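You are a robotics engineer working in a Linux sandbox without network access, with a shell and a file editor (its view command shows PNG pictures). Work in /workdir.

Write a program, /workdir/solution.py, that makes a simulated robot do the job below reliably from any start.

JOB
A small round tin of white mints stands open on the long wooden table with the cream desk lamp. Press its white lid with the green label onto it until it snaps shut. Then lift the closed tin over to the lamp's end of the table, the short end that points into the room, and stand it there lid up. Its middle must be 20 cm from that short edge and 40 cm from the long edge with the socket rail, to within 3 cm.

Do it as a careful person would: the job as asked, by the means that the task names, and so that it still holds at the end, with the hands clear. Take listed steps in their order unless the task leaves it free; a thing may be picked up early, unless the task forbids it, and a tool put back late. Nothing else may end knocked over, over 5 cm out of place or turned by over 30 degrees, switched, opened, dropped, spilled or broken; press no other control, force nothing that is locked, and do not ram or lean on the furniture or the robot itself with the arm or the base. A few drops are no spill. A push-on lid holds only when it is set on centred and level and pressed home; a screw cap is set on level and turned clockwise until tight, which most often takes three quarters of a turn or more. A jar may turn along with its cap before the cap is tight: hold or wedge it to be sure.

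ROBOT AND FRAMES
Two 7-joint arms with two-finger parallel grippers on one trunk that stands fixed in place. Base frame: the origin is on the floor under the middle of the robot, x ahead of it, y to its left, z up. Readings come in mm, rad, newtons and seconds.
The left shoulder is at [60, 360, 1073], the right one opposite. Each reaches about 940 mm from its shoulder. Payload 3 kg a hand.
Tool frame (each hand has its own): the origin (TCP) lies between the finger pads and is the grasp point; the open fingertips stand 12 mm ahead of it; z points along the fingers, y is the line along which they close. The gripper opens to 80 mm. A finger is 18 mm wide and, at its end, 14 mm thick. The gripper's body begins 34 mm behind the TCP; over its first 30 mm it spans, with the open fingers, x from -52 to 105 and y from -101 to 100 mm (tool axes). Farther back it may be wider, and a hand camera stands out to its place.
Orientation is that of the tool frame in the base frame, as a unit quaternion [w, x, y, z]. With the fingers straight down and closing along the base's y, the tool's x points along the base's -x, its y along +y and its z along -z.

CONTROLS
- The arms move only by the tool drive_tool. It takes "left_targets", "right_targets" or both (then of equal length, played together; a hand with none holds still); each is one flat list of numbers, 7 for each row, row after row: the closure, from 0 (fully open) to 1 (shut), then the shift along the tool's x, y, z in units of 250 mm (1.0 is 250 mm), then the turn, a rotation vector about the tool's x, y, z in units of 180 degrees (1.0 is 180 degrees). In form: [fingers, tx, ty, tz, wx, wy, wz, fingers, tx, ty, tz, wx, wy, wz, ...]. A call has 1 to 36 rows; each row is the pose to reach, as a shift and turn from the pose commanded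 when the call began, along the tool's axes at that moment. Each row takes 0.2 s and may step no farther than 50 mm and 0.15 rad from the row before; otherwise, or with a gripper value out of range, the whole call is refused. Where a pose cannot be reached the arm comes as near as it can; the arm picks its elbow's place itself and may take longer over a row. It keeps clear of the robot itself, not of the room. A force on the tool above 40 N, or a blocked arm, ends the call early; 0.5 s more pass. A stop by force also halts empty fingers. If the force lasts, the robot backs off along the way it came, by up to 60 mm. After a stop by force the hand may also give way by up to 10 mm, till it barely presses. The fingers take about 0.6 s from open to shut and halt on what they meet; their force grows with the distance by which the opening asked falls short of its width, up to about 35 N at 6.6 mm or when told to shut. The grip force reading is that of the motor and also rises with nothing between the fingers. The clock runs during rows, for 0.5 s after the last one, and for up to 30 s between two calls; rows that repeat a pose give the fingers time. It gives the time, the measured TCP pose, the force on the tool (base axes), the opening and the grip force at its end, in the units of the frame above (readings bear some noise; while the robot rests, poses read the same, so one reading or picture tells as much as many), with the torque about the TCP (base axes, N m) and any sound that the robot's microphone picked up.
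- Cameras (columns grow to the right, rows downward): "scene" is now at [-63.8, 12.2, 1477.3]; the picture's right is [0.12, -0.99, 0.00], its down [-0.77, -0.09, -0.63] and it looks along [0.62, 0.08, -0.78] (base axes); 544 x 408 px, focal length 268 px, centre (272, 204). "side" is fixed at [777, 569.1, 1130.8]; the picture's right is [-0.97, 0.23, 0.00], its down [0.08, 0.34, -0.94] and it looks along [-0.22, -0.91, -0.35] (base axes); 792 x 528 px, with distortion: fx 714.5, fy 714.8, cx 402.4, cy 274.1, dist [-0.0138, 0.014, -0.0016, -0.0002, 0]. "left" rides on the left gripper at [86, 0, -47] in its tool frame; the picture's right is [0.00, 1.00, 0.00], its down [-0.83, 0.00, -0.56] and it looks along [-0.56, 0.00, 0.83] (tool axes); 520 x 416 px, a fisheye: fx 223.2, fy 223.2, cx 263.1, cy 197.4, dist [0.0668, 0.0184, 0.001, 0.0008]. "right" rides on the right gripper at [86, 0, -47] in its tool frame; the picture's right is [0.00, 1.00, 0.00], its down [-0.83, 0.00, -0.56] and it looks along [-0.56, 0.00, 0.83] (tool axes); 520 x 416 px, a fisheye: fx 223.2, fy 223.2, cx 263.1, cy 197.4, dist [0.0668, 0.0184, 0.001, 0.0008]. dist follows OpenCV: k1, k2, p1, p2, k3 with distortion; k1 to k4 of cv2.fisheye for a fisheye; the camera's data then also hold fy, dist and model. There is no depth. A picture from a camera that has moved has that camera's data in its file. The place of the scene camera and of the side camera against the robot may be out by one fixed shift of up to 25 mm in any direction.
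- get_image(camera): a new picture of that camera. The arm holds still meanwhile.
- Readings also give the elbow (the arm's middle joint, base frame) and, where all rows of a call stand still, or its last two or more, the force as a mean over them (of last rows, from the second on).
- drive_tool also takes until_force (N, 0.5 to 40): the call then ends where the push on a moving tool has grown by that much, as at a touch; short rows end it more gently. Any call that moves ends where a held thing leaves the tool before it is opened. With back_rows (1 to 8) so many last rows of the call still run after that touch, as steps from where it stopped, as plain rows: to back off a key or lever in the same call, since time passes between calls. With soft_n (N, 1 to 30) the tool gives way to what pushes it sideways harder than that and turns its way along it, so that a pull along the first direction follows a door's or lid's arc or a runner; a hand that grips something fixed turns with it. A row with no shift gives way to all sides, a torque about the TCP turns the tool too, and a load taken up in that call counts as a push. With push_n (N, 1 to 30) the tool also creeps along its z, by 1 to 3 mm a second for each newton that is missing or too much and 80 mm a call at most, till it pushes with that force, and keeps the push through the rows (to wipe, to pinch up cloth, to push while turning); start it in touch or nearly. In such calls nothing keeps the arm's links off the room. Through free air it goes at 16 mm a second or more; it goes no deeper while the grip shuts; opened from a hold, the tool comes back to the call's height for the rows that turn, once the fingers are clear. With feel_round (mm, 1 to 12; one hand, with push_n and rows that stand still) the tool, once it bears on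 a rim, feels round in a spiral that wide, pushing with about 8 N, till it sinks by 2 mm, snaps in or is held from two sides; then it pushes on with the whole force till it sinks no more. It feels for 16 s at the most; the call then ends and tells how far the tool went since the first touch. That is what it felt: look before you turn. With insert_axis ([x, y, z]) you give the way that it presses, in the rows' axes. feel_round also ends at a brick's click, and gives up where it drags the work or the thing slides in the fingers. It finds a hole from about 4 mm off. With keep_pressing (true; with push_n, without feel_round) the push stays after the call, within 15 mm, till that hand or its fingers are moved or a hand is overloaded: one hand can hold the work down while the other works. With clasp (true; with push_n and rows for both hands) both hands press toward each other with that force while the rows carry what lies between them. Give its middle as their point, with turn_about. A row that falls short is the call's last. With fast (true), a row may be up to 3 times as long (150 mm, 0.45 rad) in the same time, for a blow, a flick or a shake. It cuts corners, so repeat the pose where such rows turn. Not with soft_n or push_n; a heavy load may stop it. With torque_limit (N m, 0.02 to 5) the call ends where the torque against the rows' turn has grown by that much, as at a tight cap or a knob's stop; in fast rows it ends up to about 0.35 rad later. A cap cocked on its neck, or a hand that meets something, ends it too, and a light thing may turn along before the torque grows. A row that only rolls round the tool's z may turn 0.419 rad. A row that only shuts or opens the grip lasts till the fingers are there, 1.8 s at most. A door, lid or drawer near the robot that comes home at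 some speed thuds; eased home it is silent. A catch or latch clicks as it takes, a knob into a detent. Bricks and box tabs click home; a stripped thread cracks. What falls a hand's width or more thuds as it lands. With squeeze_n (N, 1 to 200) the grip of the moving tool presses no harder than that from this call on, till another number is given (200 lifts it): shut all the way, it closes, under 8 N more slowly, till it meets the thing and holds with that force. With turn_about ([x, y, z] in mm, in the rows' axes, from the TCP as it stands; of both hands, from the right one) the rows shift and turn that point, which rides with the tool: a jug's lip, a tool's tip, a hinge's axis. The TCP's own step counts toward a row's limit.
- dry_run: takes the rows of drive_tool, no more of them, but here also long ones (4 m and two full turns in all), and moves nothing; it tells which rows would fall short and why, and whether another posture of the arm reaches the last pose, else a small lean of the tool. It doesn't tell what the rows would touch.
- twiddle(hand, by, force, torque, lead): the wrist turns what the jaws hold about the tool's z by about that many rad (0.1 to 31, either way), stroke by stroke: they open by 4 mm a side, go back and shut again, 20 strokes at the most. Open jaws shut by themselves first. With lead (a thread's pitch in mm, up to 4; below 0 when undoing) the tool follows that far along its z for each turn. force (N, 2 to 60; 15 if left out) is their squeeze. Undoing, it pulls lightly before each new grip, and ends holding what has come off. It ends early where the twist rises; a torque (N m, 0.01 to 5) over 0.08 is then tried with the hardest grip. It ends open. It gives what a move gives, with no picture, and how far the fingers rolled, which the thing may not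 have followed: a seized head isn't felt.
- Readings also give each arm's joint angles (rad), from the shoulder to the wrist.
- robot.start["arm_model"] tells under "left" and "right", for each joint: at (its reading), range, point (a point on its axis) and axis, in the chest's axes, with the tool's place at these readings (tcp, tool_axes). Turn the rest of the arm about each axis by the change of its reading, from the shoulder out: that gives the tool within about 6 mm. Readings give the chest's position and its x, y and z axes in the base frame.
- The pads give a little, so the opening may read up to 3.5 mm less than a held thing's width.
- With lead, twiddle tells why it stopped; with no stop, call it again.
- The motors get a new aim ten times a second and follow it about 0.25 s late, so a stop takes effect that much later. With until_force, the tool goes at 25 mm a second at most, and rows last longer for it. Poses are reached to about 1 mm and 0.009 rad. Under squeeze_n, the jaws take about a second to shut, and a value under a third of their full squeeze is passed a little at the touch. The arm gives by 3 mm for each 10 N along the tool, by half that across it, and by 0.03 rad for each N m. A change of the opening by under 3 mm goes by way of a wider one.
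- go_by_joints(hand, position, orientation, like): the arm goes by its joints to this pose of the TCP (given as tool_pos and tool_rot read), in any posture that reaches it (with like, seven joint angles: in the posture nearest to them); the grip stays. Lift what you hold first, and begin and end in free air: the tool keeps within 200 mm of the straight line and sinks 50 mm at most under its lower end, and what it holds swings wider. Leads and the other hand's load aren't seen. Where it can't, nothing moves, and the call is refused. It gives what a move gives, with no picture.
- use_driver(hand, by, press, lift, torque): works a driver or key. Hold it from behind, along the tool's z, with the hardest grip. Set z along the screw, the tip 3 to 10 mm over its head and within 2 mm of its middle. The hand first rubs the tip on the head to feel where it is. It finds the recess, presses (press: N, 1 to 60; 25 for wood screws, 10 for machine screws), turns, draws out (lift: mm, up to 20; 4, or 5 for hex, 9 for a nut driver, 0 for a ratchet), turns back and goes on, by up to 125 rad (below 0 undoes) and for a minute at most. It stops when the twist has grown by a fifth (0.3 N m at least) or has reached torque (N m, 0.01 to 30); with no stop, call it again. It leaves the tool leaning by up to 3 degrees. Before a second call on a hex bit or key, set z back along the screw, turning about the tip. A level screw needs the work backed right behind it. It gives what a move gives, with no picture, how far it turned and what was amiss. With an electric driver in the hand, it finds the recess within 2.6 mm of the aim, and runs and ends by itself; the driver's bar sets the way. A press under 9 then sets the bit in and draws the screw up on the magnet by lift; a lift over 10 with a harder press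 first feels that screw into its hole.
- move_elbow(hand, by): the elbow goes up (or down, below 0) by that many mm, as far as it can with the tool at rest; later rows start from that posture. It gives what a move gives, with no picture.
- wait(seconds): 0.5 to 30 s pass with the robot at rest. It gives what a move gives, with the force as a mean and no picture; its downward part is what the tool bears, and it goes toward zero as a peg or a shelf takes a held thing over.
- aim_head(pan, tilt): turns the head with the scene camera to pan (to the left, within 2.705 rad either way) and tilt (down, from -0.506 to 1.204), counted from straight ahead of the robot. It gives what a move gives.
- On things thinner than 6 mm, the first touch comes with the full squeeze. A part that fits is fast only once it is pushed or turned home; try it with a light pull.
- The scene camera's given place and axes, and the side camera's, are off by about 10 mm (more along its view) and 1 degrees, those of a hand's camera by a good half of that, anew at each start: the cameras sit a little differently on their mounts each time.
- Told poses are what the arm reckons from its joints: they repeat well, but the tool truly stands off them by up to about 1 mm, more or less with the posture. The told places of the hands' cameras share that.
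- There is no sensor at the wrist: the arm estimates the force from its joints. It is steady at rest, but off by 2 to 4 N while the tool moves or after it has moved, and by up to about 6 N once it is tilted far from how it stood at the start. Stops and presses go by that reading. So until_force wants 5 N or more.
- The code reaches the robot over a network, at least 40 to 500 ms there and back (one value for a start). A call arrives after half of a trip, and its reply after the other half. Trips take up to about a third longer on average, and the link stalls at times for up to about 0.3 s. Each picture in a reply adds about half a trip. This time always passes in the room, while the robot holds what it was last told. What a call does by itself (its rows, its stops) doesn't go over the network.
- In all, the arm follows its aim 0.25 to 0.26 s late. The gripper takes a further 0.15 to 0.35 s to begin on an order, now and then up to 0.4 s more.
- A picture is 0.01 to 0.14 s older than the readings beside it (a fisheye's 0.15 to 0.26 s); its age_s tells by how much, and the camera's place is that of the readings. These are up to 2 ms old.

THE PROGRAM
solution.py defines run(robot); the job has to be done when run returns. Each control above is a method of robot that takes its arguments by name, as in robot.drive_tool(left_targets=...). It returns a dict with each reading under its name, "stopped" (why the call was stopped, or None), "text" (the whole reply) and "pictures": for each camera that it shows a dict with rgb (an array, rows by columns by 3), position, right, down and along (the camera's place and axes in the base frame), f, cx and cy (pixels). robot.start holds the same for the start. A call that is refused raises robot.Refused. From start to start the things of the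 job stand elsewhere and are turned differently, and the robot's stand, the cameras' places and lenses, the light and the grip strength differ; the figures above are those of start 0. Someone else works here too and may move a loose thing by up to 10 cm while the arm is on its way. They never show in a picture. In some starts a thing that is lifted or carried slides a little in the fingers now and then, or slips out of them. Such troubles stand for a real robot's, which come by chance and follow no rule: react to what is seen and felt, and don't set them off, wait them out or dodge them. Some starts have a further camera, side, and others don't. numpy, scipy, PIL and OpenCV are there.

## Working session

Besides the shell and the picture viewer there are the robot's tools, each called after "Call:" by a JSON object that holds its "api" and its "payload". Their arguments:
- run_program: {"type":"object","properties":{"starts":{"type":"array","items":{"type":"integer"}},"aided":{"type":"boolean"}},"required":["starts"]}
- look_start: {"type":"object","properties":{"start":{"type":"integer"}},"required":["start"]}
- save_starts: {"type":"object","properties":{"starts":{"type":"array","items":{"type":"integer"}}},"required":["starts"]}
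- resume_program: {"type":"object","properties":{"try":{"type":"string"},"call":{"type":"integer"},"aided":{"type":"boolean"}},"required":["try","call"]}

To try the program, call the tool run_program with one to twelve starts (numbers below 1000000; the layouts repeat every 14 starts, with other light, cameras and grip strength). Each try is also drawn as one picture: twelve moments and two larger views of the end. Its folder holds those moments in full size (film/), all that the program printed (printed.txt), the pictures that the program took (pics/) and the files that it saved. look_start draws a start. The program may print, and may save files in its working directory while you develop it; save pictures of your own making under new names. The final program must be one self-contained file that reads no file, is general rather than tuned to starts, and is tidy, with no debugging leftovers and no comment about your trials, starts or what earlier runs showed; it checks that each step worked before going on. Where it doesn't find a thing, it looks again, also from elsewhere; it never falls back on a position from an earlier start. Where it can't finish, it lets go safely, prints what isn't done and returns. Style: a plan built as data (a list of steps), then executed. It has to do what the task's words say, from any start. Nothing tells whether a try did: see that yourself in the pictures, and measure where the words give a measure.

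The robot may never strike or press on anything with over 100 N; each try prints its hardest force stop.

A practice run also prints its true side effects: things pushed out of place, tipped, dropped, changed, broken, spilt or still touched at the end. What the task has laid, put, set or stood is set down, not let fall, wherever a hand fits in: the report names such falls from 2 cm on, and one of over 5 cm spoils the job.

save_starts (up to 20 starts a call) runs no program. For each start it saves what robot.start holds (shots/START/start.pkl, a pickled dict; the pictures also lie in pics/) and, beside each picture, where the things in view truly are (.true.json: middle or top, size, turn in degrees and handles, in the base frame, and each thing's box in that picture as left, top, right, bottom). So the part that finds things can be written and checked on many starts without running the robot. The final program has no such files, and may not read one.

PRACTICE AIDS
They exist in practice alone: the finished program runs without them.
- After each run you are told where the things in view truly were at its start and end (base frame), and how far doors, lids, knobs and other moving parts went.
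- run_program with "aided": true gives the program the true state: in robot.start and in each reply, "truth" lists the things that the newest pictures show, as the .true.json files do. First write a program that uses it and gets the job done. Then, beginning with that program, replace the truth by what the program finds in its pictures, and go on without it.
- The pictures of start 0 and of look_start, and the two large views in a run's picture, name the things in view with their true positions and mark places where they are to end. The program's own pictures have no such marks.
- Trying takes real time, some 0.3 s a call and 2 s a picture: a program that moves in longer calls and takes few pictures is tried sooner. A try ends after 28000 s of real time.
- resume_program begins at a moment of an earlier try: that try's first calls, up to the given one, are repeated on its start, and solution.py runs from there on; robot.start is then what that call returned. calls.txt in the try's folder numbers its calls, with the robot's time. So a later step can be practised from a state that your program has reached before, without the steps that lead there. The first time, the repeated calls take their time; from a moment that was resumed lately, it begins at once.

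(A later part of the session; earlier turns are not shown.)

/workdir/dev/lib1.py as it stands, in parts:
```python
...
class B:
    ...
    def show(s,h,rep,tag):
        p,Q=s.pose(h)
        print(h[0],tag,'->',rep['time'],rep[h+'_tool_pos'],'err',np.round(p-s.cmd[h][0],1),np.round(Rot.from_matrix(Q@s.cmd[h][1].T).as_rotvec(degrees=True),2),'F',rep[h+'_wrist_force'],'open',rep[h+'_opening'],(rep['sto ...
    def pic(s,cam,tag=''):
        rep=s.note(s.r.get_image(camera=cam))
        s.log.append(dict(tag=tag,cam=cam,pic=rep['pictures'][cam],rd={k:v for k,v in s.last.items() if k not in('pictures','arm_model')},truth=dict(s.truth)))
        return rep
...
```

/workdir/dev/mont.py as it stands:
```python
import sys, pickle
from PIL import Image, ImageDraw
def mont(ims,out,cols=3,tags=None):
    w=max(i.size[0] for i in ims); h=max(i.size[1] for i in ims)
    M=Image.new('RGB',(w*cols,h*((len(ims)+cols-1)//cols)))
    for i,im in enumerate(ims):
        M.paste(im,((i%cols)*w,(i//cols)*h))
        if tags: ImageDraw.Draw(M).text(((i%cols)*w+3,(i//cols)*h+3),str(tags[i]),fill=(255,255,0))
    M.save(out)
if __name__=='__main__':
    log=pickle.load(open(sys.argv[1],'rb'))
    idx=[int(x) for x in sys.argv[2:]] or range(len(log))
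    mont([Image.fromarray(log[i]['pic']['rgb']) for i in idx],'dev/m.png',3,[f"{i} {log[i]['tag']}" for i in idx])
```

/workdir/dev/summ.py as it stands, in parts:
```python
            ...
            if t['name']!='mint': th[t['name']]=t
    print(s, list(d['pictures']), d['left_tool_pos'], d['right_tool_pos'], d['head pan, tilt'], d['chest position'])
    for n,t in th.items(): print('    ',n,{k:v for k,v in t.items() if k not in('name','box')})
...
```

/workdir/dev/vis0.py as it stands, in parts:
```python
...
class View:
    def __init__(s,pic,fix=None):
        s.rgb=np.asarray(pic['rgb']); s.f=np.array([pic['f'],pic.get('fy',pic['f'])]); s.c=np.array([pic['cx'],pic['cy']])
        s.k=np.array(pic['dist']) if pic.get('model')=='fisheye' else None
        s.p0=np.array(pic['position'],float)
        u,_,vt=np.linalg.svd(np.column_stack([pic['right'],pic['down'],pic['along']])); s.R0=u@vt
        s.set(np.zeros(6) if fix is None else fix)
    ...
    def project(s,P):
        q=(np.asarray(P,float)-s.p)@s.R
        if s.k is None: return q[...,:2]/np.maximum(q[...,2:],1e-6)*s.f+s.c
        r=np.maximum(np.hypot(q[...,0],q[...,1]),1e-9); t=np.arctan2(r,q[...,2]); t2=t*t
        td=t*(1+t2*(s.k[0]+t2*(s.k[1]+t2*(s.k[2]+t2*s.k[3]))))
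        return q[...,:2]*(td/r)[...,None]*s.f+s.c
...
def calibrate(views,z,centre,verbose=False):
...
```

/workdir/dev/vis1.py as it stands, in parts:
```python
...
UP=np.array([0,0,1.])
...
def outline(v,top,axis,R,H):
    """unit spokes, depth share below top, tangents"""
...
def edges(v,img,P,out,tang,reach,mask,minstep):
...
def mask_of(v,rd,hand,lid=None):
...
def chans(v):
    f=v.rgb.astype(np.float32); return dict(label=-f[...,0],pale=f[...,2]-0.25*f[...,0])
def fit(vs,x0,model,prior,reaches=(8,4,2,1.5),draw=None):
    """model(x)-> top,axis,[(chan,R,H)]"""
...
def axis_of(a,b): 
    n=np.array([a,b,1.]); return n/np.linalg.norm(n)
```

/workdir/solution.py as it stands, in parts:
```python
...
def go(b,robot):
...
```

View /workdir/dev/m2.png

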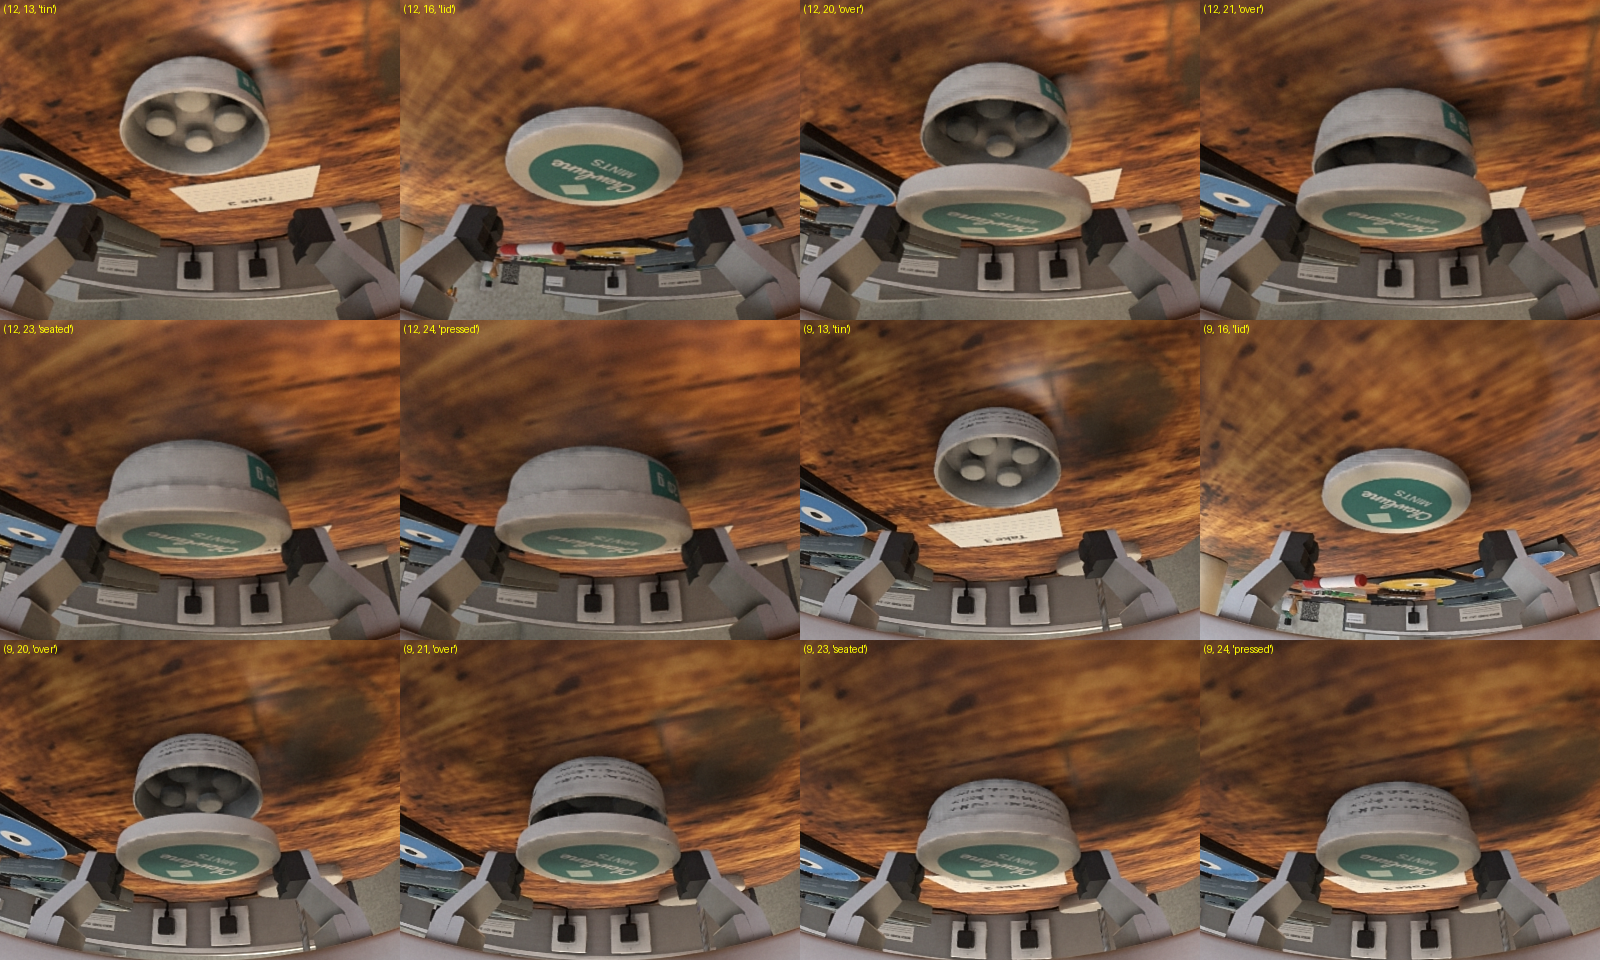

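```bash
cd /workdir; cat > dev/t4.py <<'E'
import sys,pickle,time; sys.path.insert(0,'dev')
from vis1 import *; from mont import *
np.set_printoptions(suppress=True,precision=2,linewidth=200)
RL,RO,HL,RT,HT=26.9,36.1,7.8,34.1,18.6
for s in (12,9,3,0):
    log=pickle.load(open(f'runs/005_start{s}/log.pkl','rb'))
    V=[View(l['pic']) for l in log if l['tag']=='calR']
    x=calibrate(V,750,(640,-30)); z=x[6]; print('start',s)
    T=log[16]['truth']['mint tin']['centre']
    for l in log[12:]:
        rd=l['rd']; v=View(l['pic'],x); P=np.array(rd['right_tool_pos']); q=rd['right_tool_rot']; R=Rot.from_quat([q[1],q[2],q[3],q[0]]).as_matrix()
        hd=np.array([R[1,1],-R[0,1]]); A=np.array([hd,[-hd[1],hd[0]]])
        lid=None; out=f"{l['tag']:8s}{P[2]:6.1f}"
        if l['tag'] in('grip','lifted','over','seated','pressed','closed') and s!=3:
            t=l['truth']['mint tin lid']['centre']; x0=[P[0],P[1],P[2]-7.5 if l['tag']!='closed' else 773,0,0]
            vs=[(v,mask_of(v,rd,'right'))]
            for parts in ([('label',RL,0)],[('label',RL,0),('pale',RO,HL)]):
                p,q=fit(vs,x0,lambda p:(p[:3],axis_of(p[3],p[4]),parts),np.array([20,20,20,.3,.3]))
                out+=f" | lid-tcp {A@(p[:2]-P[:2])} {p[2]-P[2]:.2f} tilt {np.degrees(A@p[3:])} {[k[0] for k in q]}"
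            lid=(p[:3],axis_of(p[3],p[4]))
        if l['tag'] in('tin','over','seated','pressed','closed') and (s!=3 or l['tag']=='tin'):
            vs=[(v,mask_of(v,rd,'right',lid))]
            p,q=fit(vs,[T[0],T[1],z],lambda p:(p+HT*UP,UP,[('pale',RT,HT)]),np.array([20,20,5]))
            out+=f" | tin-true {A@(p[:2]-T[:2])} {p[2]:.2f} {q[0]}"
            if lid: out+=f" rel {A@(lid[0][:2]-p[:2])} {lid[0][2]-p[2]:.2f}"
        if '|' in out: print(out)
E
python3 dev/t4.py
```

```text
start 12
tin      859.8 | tin-true [0.75 0.37] 751.96 (91, 102, 0.17)
tin      815.2 | tin-true [0.43 0.53] 751.70 (89, 102, 0.19)
grip     766.4 | lid-tcp [1.06 0.5 ] -7.89 tilt [ 0.42 -0.14] [90] | lid-tcp [1.19 0.49] -7.95 tilt [ 0.57 -0.16] [90, 52]
lifted   806.1 | lid-tcp [1.43 0.86] -8.04 tilt [ 0.44 -0.16] [90] | lid-tcp [2.11 0.65] -8.20 tilt [ 0.55 -0.24] [88, 56]
over     812.4 | lid-tcp [1.57 0.69] -7.90 tilt [ 0.2 -0.1] [90] | lid-tcp [1.72 0.68] -7.97 tilt [ 0.33 -0.07] [90, 47] | tin-true [0.56 0.91] 752.11 (54, 64, 0.15) rel [0.05 0.  ] 52.33
over     797.3 | lid-tcp [1.42 0.97] -8.00 tilt [ 0.17 -0.07] [90] | lid-tcp [2.03 0.79] -8.16 tilt [ 0.3  -0.13] [90, 67] | tin-true [0.73 0.78] 751.64 (41, 47, 0.25) rel [0.23 0.33] 37.49
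over     791.7 | lid-tcp [1.48 0.59] -7.88 tilt [ 0.16 -0.07] [90] | lid-tcp [2.02 0.43] -8.03 tilt [ 0.27 -0.1 ] [90, 70] | tin-true [0.84 0.46] 752.03 (35, 42, 0.31) rel [-0.11  0.07] 31.65
seated   783.1 | lid-tcp [1.61 0.6 ] -8.06 tilt [ 0.47 -0.06] [90] | lid-tcp [1.65 0.6 ] -8.09 tilt [ 0.58 -0.11] [90, 41] | tin-true [2.58 0.71] 750.90 (31, 35, 0.18) rel [-1.11 -0.02] 24.11
pressed  781.0 | lid-tcp [1.27 0.96] -7.19 tilt [0.61 0.36] [90] | lid-tcp [1.45 0.91] -7.25 tilt [0.71 0.28] [90, 44] | tin-true [4.41 1.06] 751.13 (33, 36, 0.12) rel [-1.08  0.02] 22.63
closed   820.4 | lid-tcp [2.06 1.36] -46.11 tilt [0.35 0.05] [90] | lid-tcp [2.03 1.34] -46.13 tilt [0.52 0.04] [90, 72] | tin-true [3.51 1.87] 752.26 (24, 24, 0.08) rel [-0.58 -0.1 ] 22.01
start 9
tin      859.1 | tin-true [ 2.85 -0.11] 750.98 (95, 102, 0.1)
tin      814.9 | tin-true [ 2.91 -0.13] 751.37 (100, 102, 0.17)
grip     765.6 | lid-tcp [1.22 1.21] -8.01 tilt [-0.04 -0.23] [90] | lid-tcp [1.38 1.2 ] -8.09 tilt [ 0.2  -0.26] [90, 69]
lifted   805.5 | lid-tcp [1.23 0.8 ] -8.10 tilt [-0.02 -0.22] [90] | lid-tcp [1.51 0.75] -8.20 tilt [ 0.18 -0.27] [90, 72]
over     810.3 | lid-tcp [1.54 0.56] -7.89 tilt [-0.21 -0.14] [90] | lid-tcp [1.73 0.54] -7.98 tilt [ 0.   -0.16] [90, 68] | tin-true [2.55 0.11] 751.67 (60, 61, 0.19) rel [-0.69  0.25] 50.65
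over     795.6 | lid-tcp [1.36 0.54] -8.03 tilt [-0.03 -0.16] [90] | lid-tcp [1.57 0.52] -8.10 tilt [ 0.16 -0.19] [90, 71] | tin-true [ 2.16 -0.07] 751.55 (47, 47, 0.3) rel [-0.83  0.16] 35.95
over     789.2 | lid-tcp [1.17 0.62] -7.71 tilt [-0.02 -0.19] [90] | lid-tcp [1.39 0.58] -7.74 tilt [-0.06 -0.21] [90, 37] | tin-true [2.45 0.07] 751.23 (38, 41, 0.3) rel [-1.04 -0.08] 30.22
seated   782.3 | lid-tcp [1.64 0.71] -7.62 tilt [-0.01 -0.2 ] [90] | lid-tcp [1.74 0.69] -7.64 tilt [ 0.   -0.25] [90, 15] | tin-true [4.15 0.45] 750.00 (34, 37, 0.16) rel [-1.85 -0.19] 24.66
pressed  781.2 | lid-tcp [1.33 0.86] -7.58 tilt [ 0.11 -0.3 ] [90] | lid-tcp [1.38 0.85] -7.60 tilt [ 0.12 -0.34] [90, 15] | tin-true [5.36 0.64] 749.90 (34, 36, 0.16) rel [-2.25  0.02] 23.70
closed   820.1 | lid-tcp [0.35 0.09] -46.86 tilt [ 0.02 -0.09] [90] | lid-tcp [0.26 0.08] -46.85 tilt [ 0.34 -0.09] [90, 84] | tin-true [ 3.76 -0.22] 750.08 (25, 25, 0.1) rel [-1.51 -0.03] 23.17
start 3
tin      860.9 | tin-true [ 1.46 -1.9 ] 749.76 (97, 102, 0.12)
tin      815.0 | tin-true [ 1.5  -2.37] 750.17 (94, 102, 0.16)
start 0
tin      859.8 | tin-true [0.31 0.32] 751.02 (98, 102, 0.09)
tin      815.0 | tin-true [0.49 0.49] 751.11 (93, 102, 0.13)
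grip     763.8 | lid-tcp [-0.41  0.49] -5.96 tilt [-0.14 -0.07] [90] | lid-tcp [-0.46  0.48] -5.96 tilt [ 0.09 -0.07] [90, 69]
lifted   803.5 | lid-tcp [-0.57  0.61] -5.08 tilt [-0.19 -0.08] [90] | lid-tcp [-0.67  0.6 ] -5.04 tilt [ 0.08 -0.06] [90, 69]
over     809.2 | lid-tcp [-0.29  0.79] -6.78 tilt [-0.36  0.14] [90] | lid-tcp [-0.39  0.77] -6.73 tilt [-0.12  0.19] [90, 67] | tin-true [0.63 0.23] 750.49 (39, 47, 0.17) rel [-0.96 -0.27] 51.97
over     793.9 | lid-tcp [-0.12  0.56] -6.38 tilt [-0.36  0.16] [90] | lid-tcp [-0.21  0.55] -6.34 tilt [-0.14  0.24] [90, 67] | tin-true [-0.47  0.51] 752.96 (34, 36, 0.13) rel [0.15 0.06] 34.59
over     788.1 | lid-tcp [-0.26  0.85] -6.13 tilt [-0.39  0.14] [90] | lid-tcp [-0.29  0.84] -6.12 tilt [-0.18  0.25] [90, 65] | tin-true [-0.51  0.77] 752.91 (33, 33, 0.15) rel [0.22 0.07] 29.08
seated   780.6 | lid-tcp [-0.33  0.74] -6.20 tilt [-0.32  0.11] [90] | lid-tcp [-0.42  0.73] -6.17 tilt [-0.12  0.2 ] [90, 56] | tin-true [1.04 0.6 ] 750.31 (25, 25, 0.1) rel [-1.24  0.2 ] 24.12
pressed  779.5 | lid-tcp [-0.27  0.38] -6.34 tilt [-0.22 -0.01] [90] | lid-tcp [-0.4   0.36] -6.29 tilt [-0.01  0.08] [90, 60] | tin-true [2.01 0.52] 750.17 (24, 24, 0.11) rel [-1.36  0.07] 23.04
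closed   818.3 | lid-tcp [-0.38  1.16] -45.30 tilt [-0.15 -0.02] [90] | lid-tcp [-0.58  1.14] -45.14 tilt [0.2 0. ] [90, 76] | tin-true [0. 0.] 750.49 (0, 0, 0) rel [0.29 0.89] 22.67
```

```bash
cd /workdir; cat > dev/t5.py <<'E'
import sys,pickle,time; sys.path.insert(0,'dev')
from vis1 import *; from mont import *
from scipy.sparse import lil_matrix
np.set_printoptions(suppress=True,precision=2,linewidth=200)
RL,RO,HL,RT,HT=26.9,36.1,7.8,34.1,18.6
O=[];X0=[]
def grab(v,mask,top,ax,c,R,H):
    e,dep,tang=outline(v,top,ax,R,H)
    hit,n,seen,ok,b=edges(v,chans(v)[c],top+R*e-np.outer(dep*H,ax),e,tang,1.5,mask,2.5)
    return e[ok],dep[ok],hit[ok],n[ok]
for s in (12,9,3,0):
    log=pickle.load(open(f'runs/005_start{s}/log.pkl','rb'))
    V=[View(l['pic']) for l in log if l['tag']=='calR']
    x=calibrate(V,750,(640,-30)); z=x[6]
    T=log[16]['truth']['mint tin']['centre'];L=log[16]['truth']['mint tin lid']['centre']
    for l in log[12:]:
        rd=l['rd']; v=View(l['pic'],x); P=np.array(rd['right_tool_pos']); tag=l['tag']
        if s==3 and tag not in('tin','lid','touch'): continue
        o=dict(v=v,tag=tag,s=s,z=z); lid=None; m=mask_of(v,rd,'right'); x0=np.zeros(6)
        if tag!='tin':
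            g=[P[0],P[1],P[2]-7.5,0,0]
            if tag=='closed': g[2]=773
            if tag in('lid','touch'): g=[L[0],L[1],757,0,0]
            p,q=fit([(v,m)],g,lambda p:(p[:3],axis_of(p[3],p[4]),[('label',RL,0)]),np.array([20,20,20,.3,.3]))
            lid=(p[:3],axis_of(p[3],p[4])); o['ax']=lid[1]; x0[:3]=p[:3]
            o['label']=grab(v,m,*lid,'label',RL,0)
            if tag in('lid','touch','grip','lifted'): o['lid']=grab(v,m,*lid,'pale',RO,HL)
        if tag in('tin','over','pressed','closed'):
            m=mask_of(v,rd,'right',lid)
            p,q=fit([(v,m)],[T[0],T[1],z],lambda p:(p+HT*UP,UP,[('pale',RT,HT)]),np.array([20,20,5]))
            if q[0][0]>10: o['tin']=grab(v,m,p+HT*UP,UP,'pale',RT,HT); x0[3:]=p
        O.append(o); X0.append(x0)
X0=np.array(X0)
S0=np.array([26.9,36.1,36.1,0,7.8,34.1,34.1,18.6,22.7])
def res(x,raw=False):
    rl,ro1,ro2,h1,h2,rt1,rt2,ht,hc=x[:9]; out=[(x[:1]-26.9)*100]; D=[]
    for o,p,p0 in zip(O,x[9:].reshape(-1,6),X0):
        v=o['v']; out.append((p-p0)*0.01)
        def add(name,top,ax,r1,r2,a,b):
            e,dep,hit,n=o[name]
            r=((v.project(top+(r1+(r2-r1)*dep)[:,None]*e-np.outer(a+(b-a)*dep,ax))-hit)*n).sum(1); out.append(r); D.append((o['s'],o['tag'],name,np.median(abs(r))))
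        if 'label' in o: add('label',p[:3],o['ax'],rl,rl,0,0)
        if 'lid' in o: add('lid',p[:3],o['ax'],ro1,ro2,h1,h2)
        if 'tin' in o:
            base=p[:3]-hc*UP if o['tag'] in('pressed','closed') else p[3:]
            add('tin',base+ht*UP,UP,rt1,rt2,0,ht)
    return D if raw else np.concatenate(out)
r=least_squares(res,np.r_[S0,X0.ravel()],loss='cauchy',f_scale=.3,max_nfev=25)
print(r.x[:9])
D=res(r.x,True)
for n in('label','lid','tin'): print(n,np.mean([d[3] for d in D if d[2]==n]))
for o,p in zip(O,r.x[9:].reshape(-1,6)):
    if o['tag'] in('tin','over','lid','closed'): print(o['s'],o['tag'],p[:3] if 'label' in o else '',p[3:] if 'tin' in o else '',round(o['z'],2))
E
python3 dev/t5.py
```

```text
[26.9  36.29 36.51  0.35  7.07 33.4  33.45 17.78 22.25]
label 0.047809373612064346
lid 0.09376346094883738
tin 0.17056160061396114
12 tin  [817.72  26.9  755.01] 751.18
12 tin  [817.32  26.87 753.77] 751.18
12 lid [ 813.92 -246.34  757.74]  751.18
12 lid [ 813.66 -247.22  757.84]  751.18
12 lid [ 813.73 -246.78  758.39]  751.18
12 over [818.99  28.03 804.5 ] [817.29  27.25 753.99] 751.18
12 over [818.72  28.31 789.3 ] [817.72  27.27 752.83] 751.18
12 over [818.85  27.7  783.82] [817.63  26.84 753.51] 751.18
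12 closed [820.81  29.95 774.29] [821.32  30.3  752.17] 751.18
9 tin  [788.52  57.22 754.25] 750.57
9 tin  [788.59  57.22 753.64] 750.57
9 lid [ 814.38 -246.46  757.6 ]  750.57
9 lid [ 814.39 -246.71  757.64]  750.57
9 lid [ 814.58 -246.88  757.79]  750.57
9 over [789.26  58.15 802.41] [788.23  57.28 753.66] 750.57
9 over [788.92  57.65 787.57] [788.22  57.09 752.8 ] 750.57
9 over [789.01  57.62 781.49] [788.55  57.44 752.22] 750.57
9 closed [790.21  57.98 773.2 ] [791.38  58.67 750.08] 750.57
3 tin  [670.34 -84.8  753.43] 750.87
3 tin  [670.45 -85.24 752.92] 750.87
3 lid [ 849.64 -212.95  757.48]  750.87
3 lid [ 849.17 -213.58  756.18]  750.87
3 lid [ 849.66 -213.47  756.96]  750.87
0 tin  [ 670.51 -256.88  754.63] 750.49
0 tin  [ 670.59 -256.69  753.81] 750.49
0 lid [ 848.59 -281.97  757.53]  750.49
0 lid [ 848.71 -281.91  757.54]  750.49
0 lid [ 848.65 -282.06  757.63]  750.49
0 over [ 671.79 -257.07  802.42] [ 670.94 -256.9   752.59] 750.49
0 over [ 671.69 -256.47  787.52] [ 669.89 -256.79  754.58] 750.49
0 over [ 671.6  -256.21  781.97] [ 669.8  -256.54  754.41] 750.49
0 closed [ 672.33 -256.02  773.  ]  750.49
```

```bash
cd /workdir; python3 - <<'E'
import pickle,sys
sys.path.insert(0,'dev')
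from mont import *
ims=[]
for s,i in ((9,13),(9,24),(0,21),(0,25)):
    log=pickle.load(open(f'runs/005_start{s}/log.pkl','rb'))
    ims.append(Image.fromarray(log[i]['pic']['rgb'][110 if i in(13,25) else 150:][:150,165:365][::-1,::-1]).resize((800,600),Image.BICUBIC))
mont(ims,'dev/m2.png',2)
E
sed -i 's/^S0=.*/S0=np.array([26.9,36.1,36.1,0,7.8,34.1,34.1,18.6,0.5])/; s/rt1,rt2,ht,hc=x\[:9\]/rt1,rt2,ht,hb=x[:9]; hc=22.7/; s/add(.tin.,base+ht\*UP,UP,rt1,rt2,0,ht)/add("tin",base+ht*UP,UP,rt1,rt2,0,ht-hb); out.append((base[2:]-o["z"])*1.0)/' dev/t5.py; python3 dev/t5.py
```

```text
[27.31 36.84 37.06  0.36  7.18 34.02 34.05 18.41  0.24]
label 0.048049851046973714
lid 0.09376317438094639
tin 0.169787307181023
12 tin  [819.14  27.55 752.52] 751.18
12 tin  [818.74  27.52 752.09] 751.18
12 lid [ 815.2  -246.18  756.16]  751.18
12 lid [ 814.94 -247.08  757.01]  751.18
12 lid [ 815.01 -246.64  757.8 ]  751.18
12 over [820.16  28.58 804.2 ] [818.72  27.92 752.38] 751.18
12 over [819.89  28.86 789.  ] [819.17  27.95 751.48] 751.18
12 over [820.03  28.25 783.52] [819.06  27.5  752.3 ] 751.18
12 closed [821.99  30.51 773.41] [821.32  30.3  752.17] 751.18
9 tin  [790.13  58.13 751.57] 750.57
9 tin  [790.19  58.11 751.78] 750.57
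9 lid [ 815.87 -246.26  755.87]  750.57
9 lid [ 815.88 -246.52  756.67]  750.57
9 lid [ 816.07 -246.69  757.04]  750.57
9 over [790.57  58.88 801.96] [789.84  58.17 751.9 ] 750.57
9 over [790.23  58.37 787.12] [789.86  58.   751.28] 750.57
9 over [790.32  58.34 781.04] [790.35  58.45 750.64] 750.57
9 closed [791.52  58.71 772.16] [791.38  58.67 750.08] 750.57
3 tin  [671.77 -84.22 750.42] 750.87
3 tin  [671.92 -84.64 750.71] 750.87
3 lid [ 850.91 -212.74  755.47]  750.87
3 lid [ 850.44 -213.39  754.9 ]  750.87
3 lid [ 850.94 -213.28  755.92]  750.87
0 tin  [ 671.98 -256.67  751.58] 750.49
0 tin  [ 672.07 -256.47  751.58] 750.49
0 lid [ 849.82 -281.86  755.51]  750.49
0 lid [ 849.95 -281.81  756.27]  750.49
0 lid [ 849.89 -281.96  756.59]  750.49
0 over [ 673.01 -256.9   801.7 ] [ 672.42 -256.7   750.49] 750.49
0 over [ 672.91 -256.3   786.8 ] [ 671.33 -256.59  752.85] 750.49
0 over [ 672.83 -256.04  781.25] [ 671.25 -256.34  752.76] 750.49
0 closed [ 673.56 -255.84  771.68]  750.49
```

View /workdir/dev/m2.png

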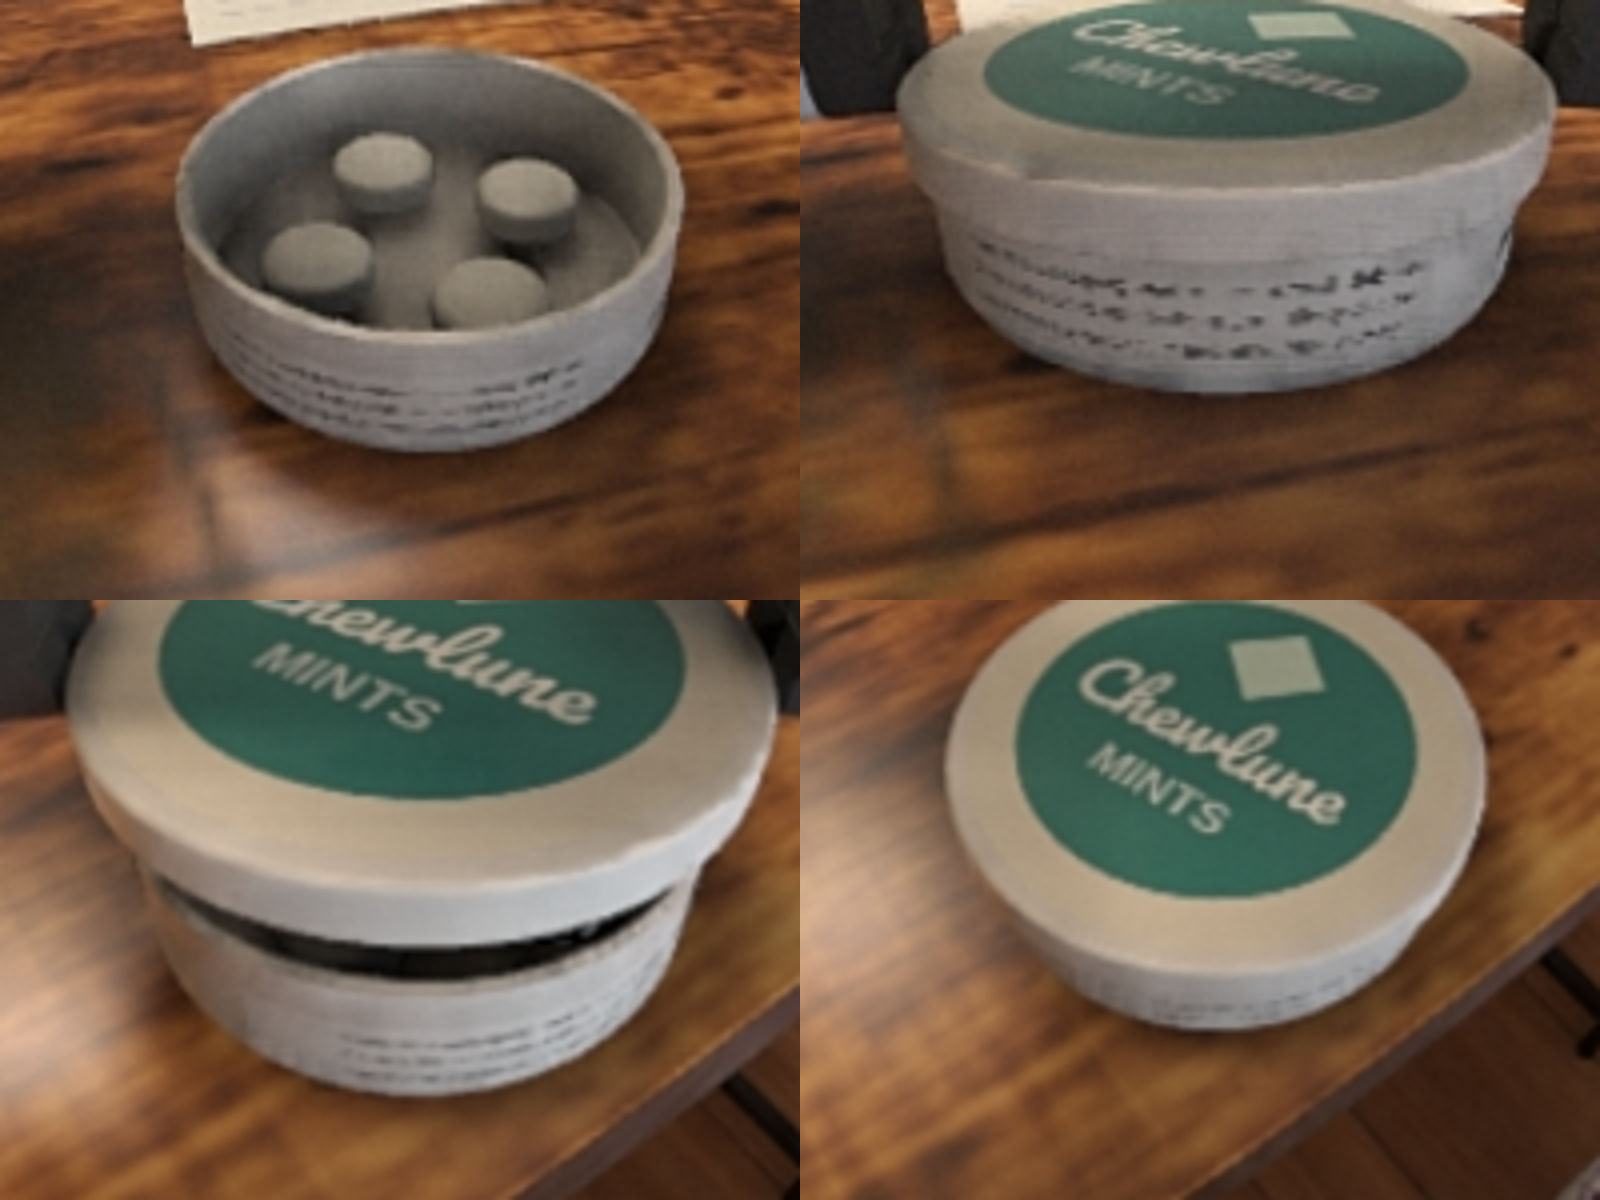

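```bash
cd /workdir; cat > dev/t6.py <<'E'
import sys,pickle,time; sys.path.insert(0,'dev')
from vis1 import *; from mont import *
X=pickle.load(open('dev/X.pkl','rb'))
I=[]
for s,idx in ((12,(0,1,7)),(9,(0,1,7)),(0,(0,1,7))):
    log=pickle.load(open(f'runs/005_start{s}/log.pkl','rb'))
    for i in idx:
        l=log[i]; v=View(l['pic'],X[s,'calL' if l['cam']=='left' else 'calR'])
        f=v.rgb.astype(np.float32)+4
        lum=np.log(f[...,0]+f[...,1])
        band=np.abs(cv2.GaussianBlur(lum,(0,0),.8)-cv2.GaussianBlur(lum,(0,0),3))
        en=cv2.GaussianBlur(np.minimum(band,.1),(0,0),3)
        g=cv2.GaussianBlur(f,(0,0),1.5); gr=g[...,1]/g[...,0]
        im=np.dstack([np.clip(en/.06,0,1),(gr<.75)*np.clip((en-.018)/.018,0,1),gr>.75])
        v.rgb=(im*255).astype(np.uint8); I.append(Image.fromarray(v.rgb))
mont(I,'dev/m.png',3)
E
python3 dev/t6.py
```

```text
(no output)
```

View /workdir/dev/m.png

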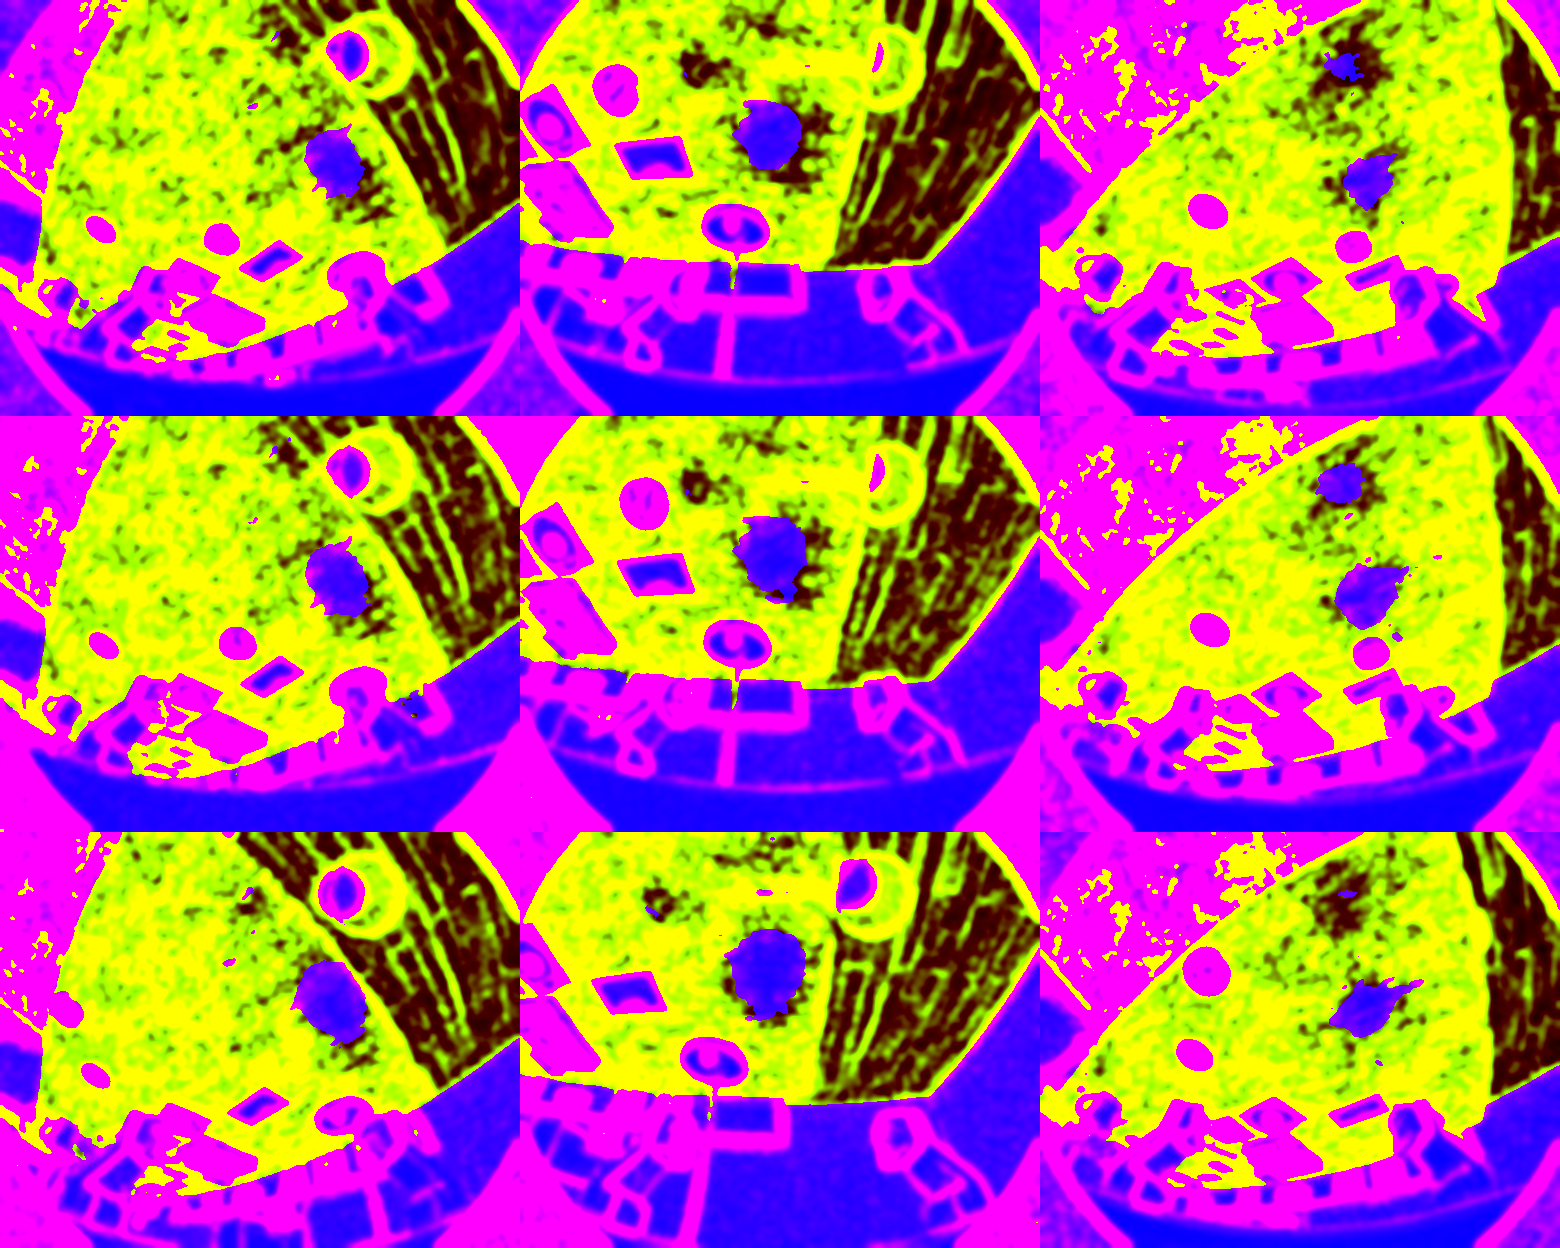

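```bash
cd /workdir; cat > main.py <<'E'
"""Press the lid onto the mint tin, then stand the tin at the lamp's end of the table.

Lengths are in mm and angles in degrees, in the robot's base frame. The hand
cameras do all the looking; each is first calibrated on the table's grain.
"""
from collections import namedtuple
from functools import cached_property, partial

import cv2
import numpy as np
from scipy.ndimage import gaussian_filter1d, map_coordinates
from scipy.optimize import least_squares
from scipy.spatial.transform import Rotation

# The job
FROM_SHORT_EDGE, FROM_RAIL_EDGE = 200.0, 400.0
PLACE_TOLERANCE = 10.0

# The things
DESK_HEIGHT = 750.0          # only a first guess: each camera measures it
TIN_RADIUS, TIN_HEIGHT, TIN_OUTLINE_HEIGHT = 34.0, 19.5, 18.3
LID_RADIUS, LID_HEIGHT, LABEL_RADIUS = 37.0, 7.0, 27.2
CLOSED_HEIGHT = 22.7

# The hands
OPEN, SHUT = 0.0, 1.0
TIP_AHEAD, TIP_HALF_WIDTH = 12.0, 9.0
EASY_LEAN, MOST_LEAN = 12, 23
TRAVEL_HEIGHT = 130.0        # of an empty hand above the table
CARRY_HEIGHT = 38.0          # of a held thing's underside above the table
TOUCH_FORCE = 6.0
PRESS_FORCES = (20.0, 28.0, 35.0)

UP = np.array([0.0, 0.0, 1.0])
CELL = 4.0
GRID = np.stack(np.meshgrid(np.arange(150, 1250, CELL), np.arange(-650, 750, CELL)), -1)

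Lid = namedtuple("Lid", "top axis")
Step = namedtuple("Step", "name action done attempts")


class Setback(Exception):
    """Something did not go as expected; the step may be tried again."""


# ---------------------------------------------------------------- geometry

def unit(v):
    return v / np.linalg.norm(v, axis=-1, keepdims=True)


def direction(heading):
    return np.array([np.cos(np.radians(heading)), np.sin(np.radians(heading))])


def bearing(v):
    return np.degrees(np.arctan2(v[1], v[0]))


def apart(a, b):
    """Horizontal distance."""
    return np.linalg.norm(np.asarray(a)[..., :2] - np.asarray(b)[..., :2], axis=-1)


def at_height(xy, z):
    xy = np.asarray(xy, float)[..., :2]
    return np.concatenate([xy, np.full(xy.shape[:-1] + (1,), float(z))], -1)


def tilt(axis):
    return np.degrees(np.arccos(min(axis[2], 1.0)))


def spokes(axis, count=90):
    """Unit vectors all round an upright axis."""
    first = unit(np.cross([0.0, 1.0, 0.0], axis))
    angle = np.arange(count) * 2 * np.pi / count
    return np.outer(np.cos(angle), first) + np.outer(np.sin(angle), np.cross(axis, first))


def tool_axes(heading, lean):
    """Fingers down and leaning toward `heading`, with the camera behind them."""
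    return Rotation.from_euler("ZY", [heading, 180.0 - lean], degrees=True).as_matrix()


def tip_drop(lean):
    """How far the lowest corner of a fingertip lies below the TCP."""
    return TIP_AHEAD * np.cos(np.radians(lean)) + TIP_HALF_WIDTH * abs(np.sin(np.radians(lean)))


# ---------------------------------------------------------------- pictures

class View:
    """A picture of a hand's fisheye camera, with the hand's pose when it was taken."""

    def __init__(self, picture, tcp, axes, opening, mount):
        self.rgb = np.asarray(picture["rgb"], np.float32)
        self.focal = np.array([picture["f"], picture.get("fy", picture["f"])])
        self.centre = np.array([picture["cx"], picture["cy"]])
        self.lens = np.r_[np.asarray(picture["dist"])[::-1], 1.0]
        told = np.column_stack([picture["right"], picture["down"], picture["along"]])
        self.told_axes = Rotation.from_matrix(told).as_matrix()
        self.told_place = np.array(picture["position"], float)
        self.tcp, self.tool, self.opening = tcp, axes, opening
        self.remount(mount)

    def remount(self, mount):
        """Correct the told camera pose by a turn (rad) and a shift, in the camera's axes."""
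        self.axes = self.told_axes @ Rotation.from_rotvec(mount[:3]).as_matrix()
        self.place = self.told_place + self.told_axes @ mount[3:]

    def project(self, points):
        local = (points - self.place) @ self.axes
        off = np.maximum(np.hypot(local[..., 0], local[..., 1]), 1e-9)
        angle = np.arctan2(off, local[..., 2])
        scale = angle * np.polyval(self.lens, angle ** 2) / off
        return local[..., :2] * scale[..., None] * self.focal + self.centre

    def rays(self, pixels):
        """Unit rays in the camera's axes."""
        flat = (pixels - self.centre) / self.focal
        bent = np.maximum(np.linalg.norm(flat, axis=-1, keepdims=True), 1e-9)
        angle = bent
        for _ in range(12):
            angle = bent / np.polyval(self.lens, angle ** 2)
        return np.concatenate([flat * np.sin(angle) / bent, np.cos(angle)], -1)

    def hit(self, rays, point, normal=UP):
        """Where rays meet the plane through `point`."""
        rays = rays @ self.axes.T
        return self.place + rays * ((point - self.place) @ normal / (rays @ normal))[..., None]

    def clear(self, lid=None):
        """Mask of the pixels that neither the gripper nor the given lid hides."""
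        height, width = self.rgb.shape[:2]
        pixels = np.stack(np.meshgrid(np.arange(width), np.arange(height)), -1)
        rays = self.rays(pixels) @ (self.tool.T @ self.axes).T
        mask = (apart(pixels, self.centre) < 255) & (rays[..., 2] > -0.36 * rays[..., 0])
        mask = np.pad(mask[3:-3, 3:-3], 3).astype(np.uint8)
        finger = np.array([[x, self.opening / 2 + y, z] for x in (-10, 10)
                           for y, z in ((-1, 13), (16, 13), (-1, -12), (28, -40), (5, -40))])
        bodies = [self.tcp + (finger * [1, side, 1]) @ self.tool.T for side in (-1, 1)]
        if lid is not None:
            rim = lid.top + (LID_RADIUS + 2) * spokes(lid.axis, 36)
            bodies.append(np.vstack([rim + lid.axis, rim - (LID_HEIGHT + 2) * lid.axis]))
        for body in bodies:
            cv2.fillConvexPoly(mask, cv2.convexHull(self.project(body).astype(np.int32)), 0)
        return mask

    def sample(self, image, points):
        """Values of a one-channel image where the points show."""
        return read_pixels(image, self.project(points))

    def sees(self, points, within):
        near = np.linalg.norm(points - self.place, axis=-1) < within
        return near & (self.sample(self.clear(), points) > 0.99)

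    @cached_property
    def wood(self):
        """1 where the colour is that of wood."""
        smooth = cv2.GaussianBlur(self.rgb, (0, 0), 1.5) + 4
        return (smooth[..., 1] < 0.75 * smooth[..., 0]).astype(np.float32)

    @cached_property
    def pale(self):
        """High on the white tin, low on wood."""
        return self.rgb[..., 2] - 0.5 * self.rgb[..., 0]

    @cached_property
    def brightness(self):
        return np.log(self.rgb[..., 0] + self.rgb[..., 1] + 20)

    @cached_property
    def rough_wood(self):
        """Near 1 on the table's coarse grain, near 0 on the smooth floor and all else."""
        grain = np.abs(band_pass(self.brightness, 1.0, 4.0))
        grain = cv2.medianBlur(np.clip(grain * 1000, 0, 255).astype(np.uint8), 13) * self.wood
        usual = np.percentile(grain[self.wood > 0], 80) if self.wood.any() else 1.0
        return np.clip(2.5 * grain / max(usual, 1.0) - 0.75, 0, 1).astype(np.float32)


def read_pixels(image, pixels):
    return map_coordinates(image, [pixels[..., 1], pixels[..., 0]], order=1, output=np.float32)


def band_pass(image, fine, coarse):
    return cv2.GaussianBlur(image, (0, 0), fine) - cv2.GaussianBlur(image, (0, 0), coarse)


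# ---------------------------------------------------------------- camera calibration

def peak_of(scores):
    """Place (column, row) of a clear inner maximum, to a fraction of a pixel, or None."""
    _, best, _, (u, v) = cv2.minMaxLoc(scores)
    if best < 0.6 or min(u, v) == 0 or max(u, v) == len(scores) - 1:
        return None
    near = scores[v - 1:v + 2, u - 1:u + 2]
    slope = np.array([near[1, 2] - near[1, 0], near[2, 1] - near[0, 1]]) / 2
    cross = (near[2, 2] + near[0, 0] - near[0, 2] - near[2, 0]) / 4
    bend = np.array([[near[1, 2] + near[1, 0] - 2 * best, cross],
                     [cross, near[2, 1] + near[0, 1] - 2 * best]])
    if np.linalg.det(bend) < 1e-6:
        return None
    shift = -np.linalg.solve(bend, slope)
    return np.array([u, v]) + shift if np.abs(shift).max() < 1.5 else None


def match_grain(views, middle, search, half=200, patch=16):
    """Rays of pairs of views that meet the same patch of the table round `middle`."""
    steps = np.arange(-half, half)
    plane = at_height(np.stack(np.meshgrid(steps, steps), -1), 0) + middle
    maps = []
    for view in views:
        seen = view.sees(plane, 1.7 * (view.place[2] - middle[2])).astype(np.uint8)
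        maps.append((band_pass(view.sample(view.brightness, plane), 0.8, 5),
                     cv2.erode(seen, np.ones((2 * patch + 1,) * 2))))
    wide = patch + search
    spots = range(wide, 2 * half - wide, 22)
    pairs = []
    for j, (second, second_seen) in enumerate(maps):
        for i, (first, first_seen) in enumerate(maps[:j]):
            found = []
            for u, v in ((u, v) for u in spots for v in spots
                         if first_seen[v, u] and second_seen[v, u]):
                peak = peak_of(cv2.matchTemplate(
                    second[v - wide:v + wide + 1, u - wide:u + wide + 1],
                    first[v - patch:v + patch + 1, u - patch:u + patch + 1],
                    cv2.TM_CCOEFF_NORMED))
                if peak is not None:
                    found.append([plane[v, u], plane[v, u] + at_height(peak - search, 0)])
            if found:
                found = np.array(found)
                pairs.append((i, j, views[i].rays(views[i].project(found[:, 0])),
                              views[j].rays(views[j].project(found[:, 1]))))
    return pairs


def calibrate_mount(views, spot):
    """The camera's mounting error and the table's height, from views of one spot."""
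    # Unknowns: the mount (6), the table's height, and a small pose error of each view (6 each).
    spread = np.r_[[0.02] * 3, [10.0] * 3, 30.0, ([0.0006] * 3 + [0.25] * 3) * len(views)]

    def gaps(scaled, pairs):
        x = scaled * spread
        for view, error in zip(views, x[7:].reshape(-1, 6)):
            view.remount(x[:6] + error)
        table = (DESK_HEIGHT + x[6]) * UP
        return np.concatenate([(views[i].hit(a, table) - views[j].hit(b, table))[:, :2]
                               for i, j, a, b in pairs])

    scaled = np.zeros(len(spread))
    for search, scales in ((30, (20, 6, 2)), (6, (2, 0.6)), (3, (0.5, 0.4))):
        pairs = match_grain(views, at_height(spot, DESK_HEIGHT + scaled[6] * spread[6]), search)
        if len(pairs) < len(views):
            raise Setback("the table's grain does not match between the pictures")
        for scale in scales:
            weight = 1 / np.hypot(scale, np.linalg.norm(gaps(scaled, pairs), axis=1, keepdims=True))
            scaled = least_squares(lambda s: np.r_[(gaps(s, pairs) * weight).ravel(), s],
                                   scaled, max_nfev=4).x
        good = np.linalg.norm(gaps(scaled, pairs), axis=1) < 1.0
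    if good.sum() < 80 or good.mean() < 0.6:
        raise Setback("the camera's calibration does not fit its pictures")
    x = scaled * spread
    return x[:6], DESK_HEIGHT + x[6]


# ---------------------------------------------------------------- the table

class Table:
    """The table's end: `across` runs from the near corner along the short edge to the rail,
    `inward` along the front edge."""

    def __init__(self, heading, front, short):
        self.heading = heading
        self.across, self.inward = direction(heading), direction(heading - 90)
        self.corner = front * self.across + short * self.inward

    def point(self, across, inward):
        return (self.corner + np.multiply.outer(across, self.across)
                + np.multiply.outer(inward, self.inward))

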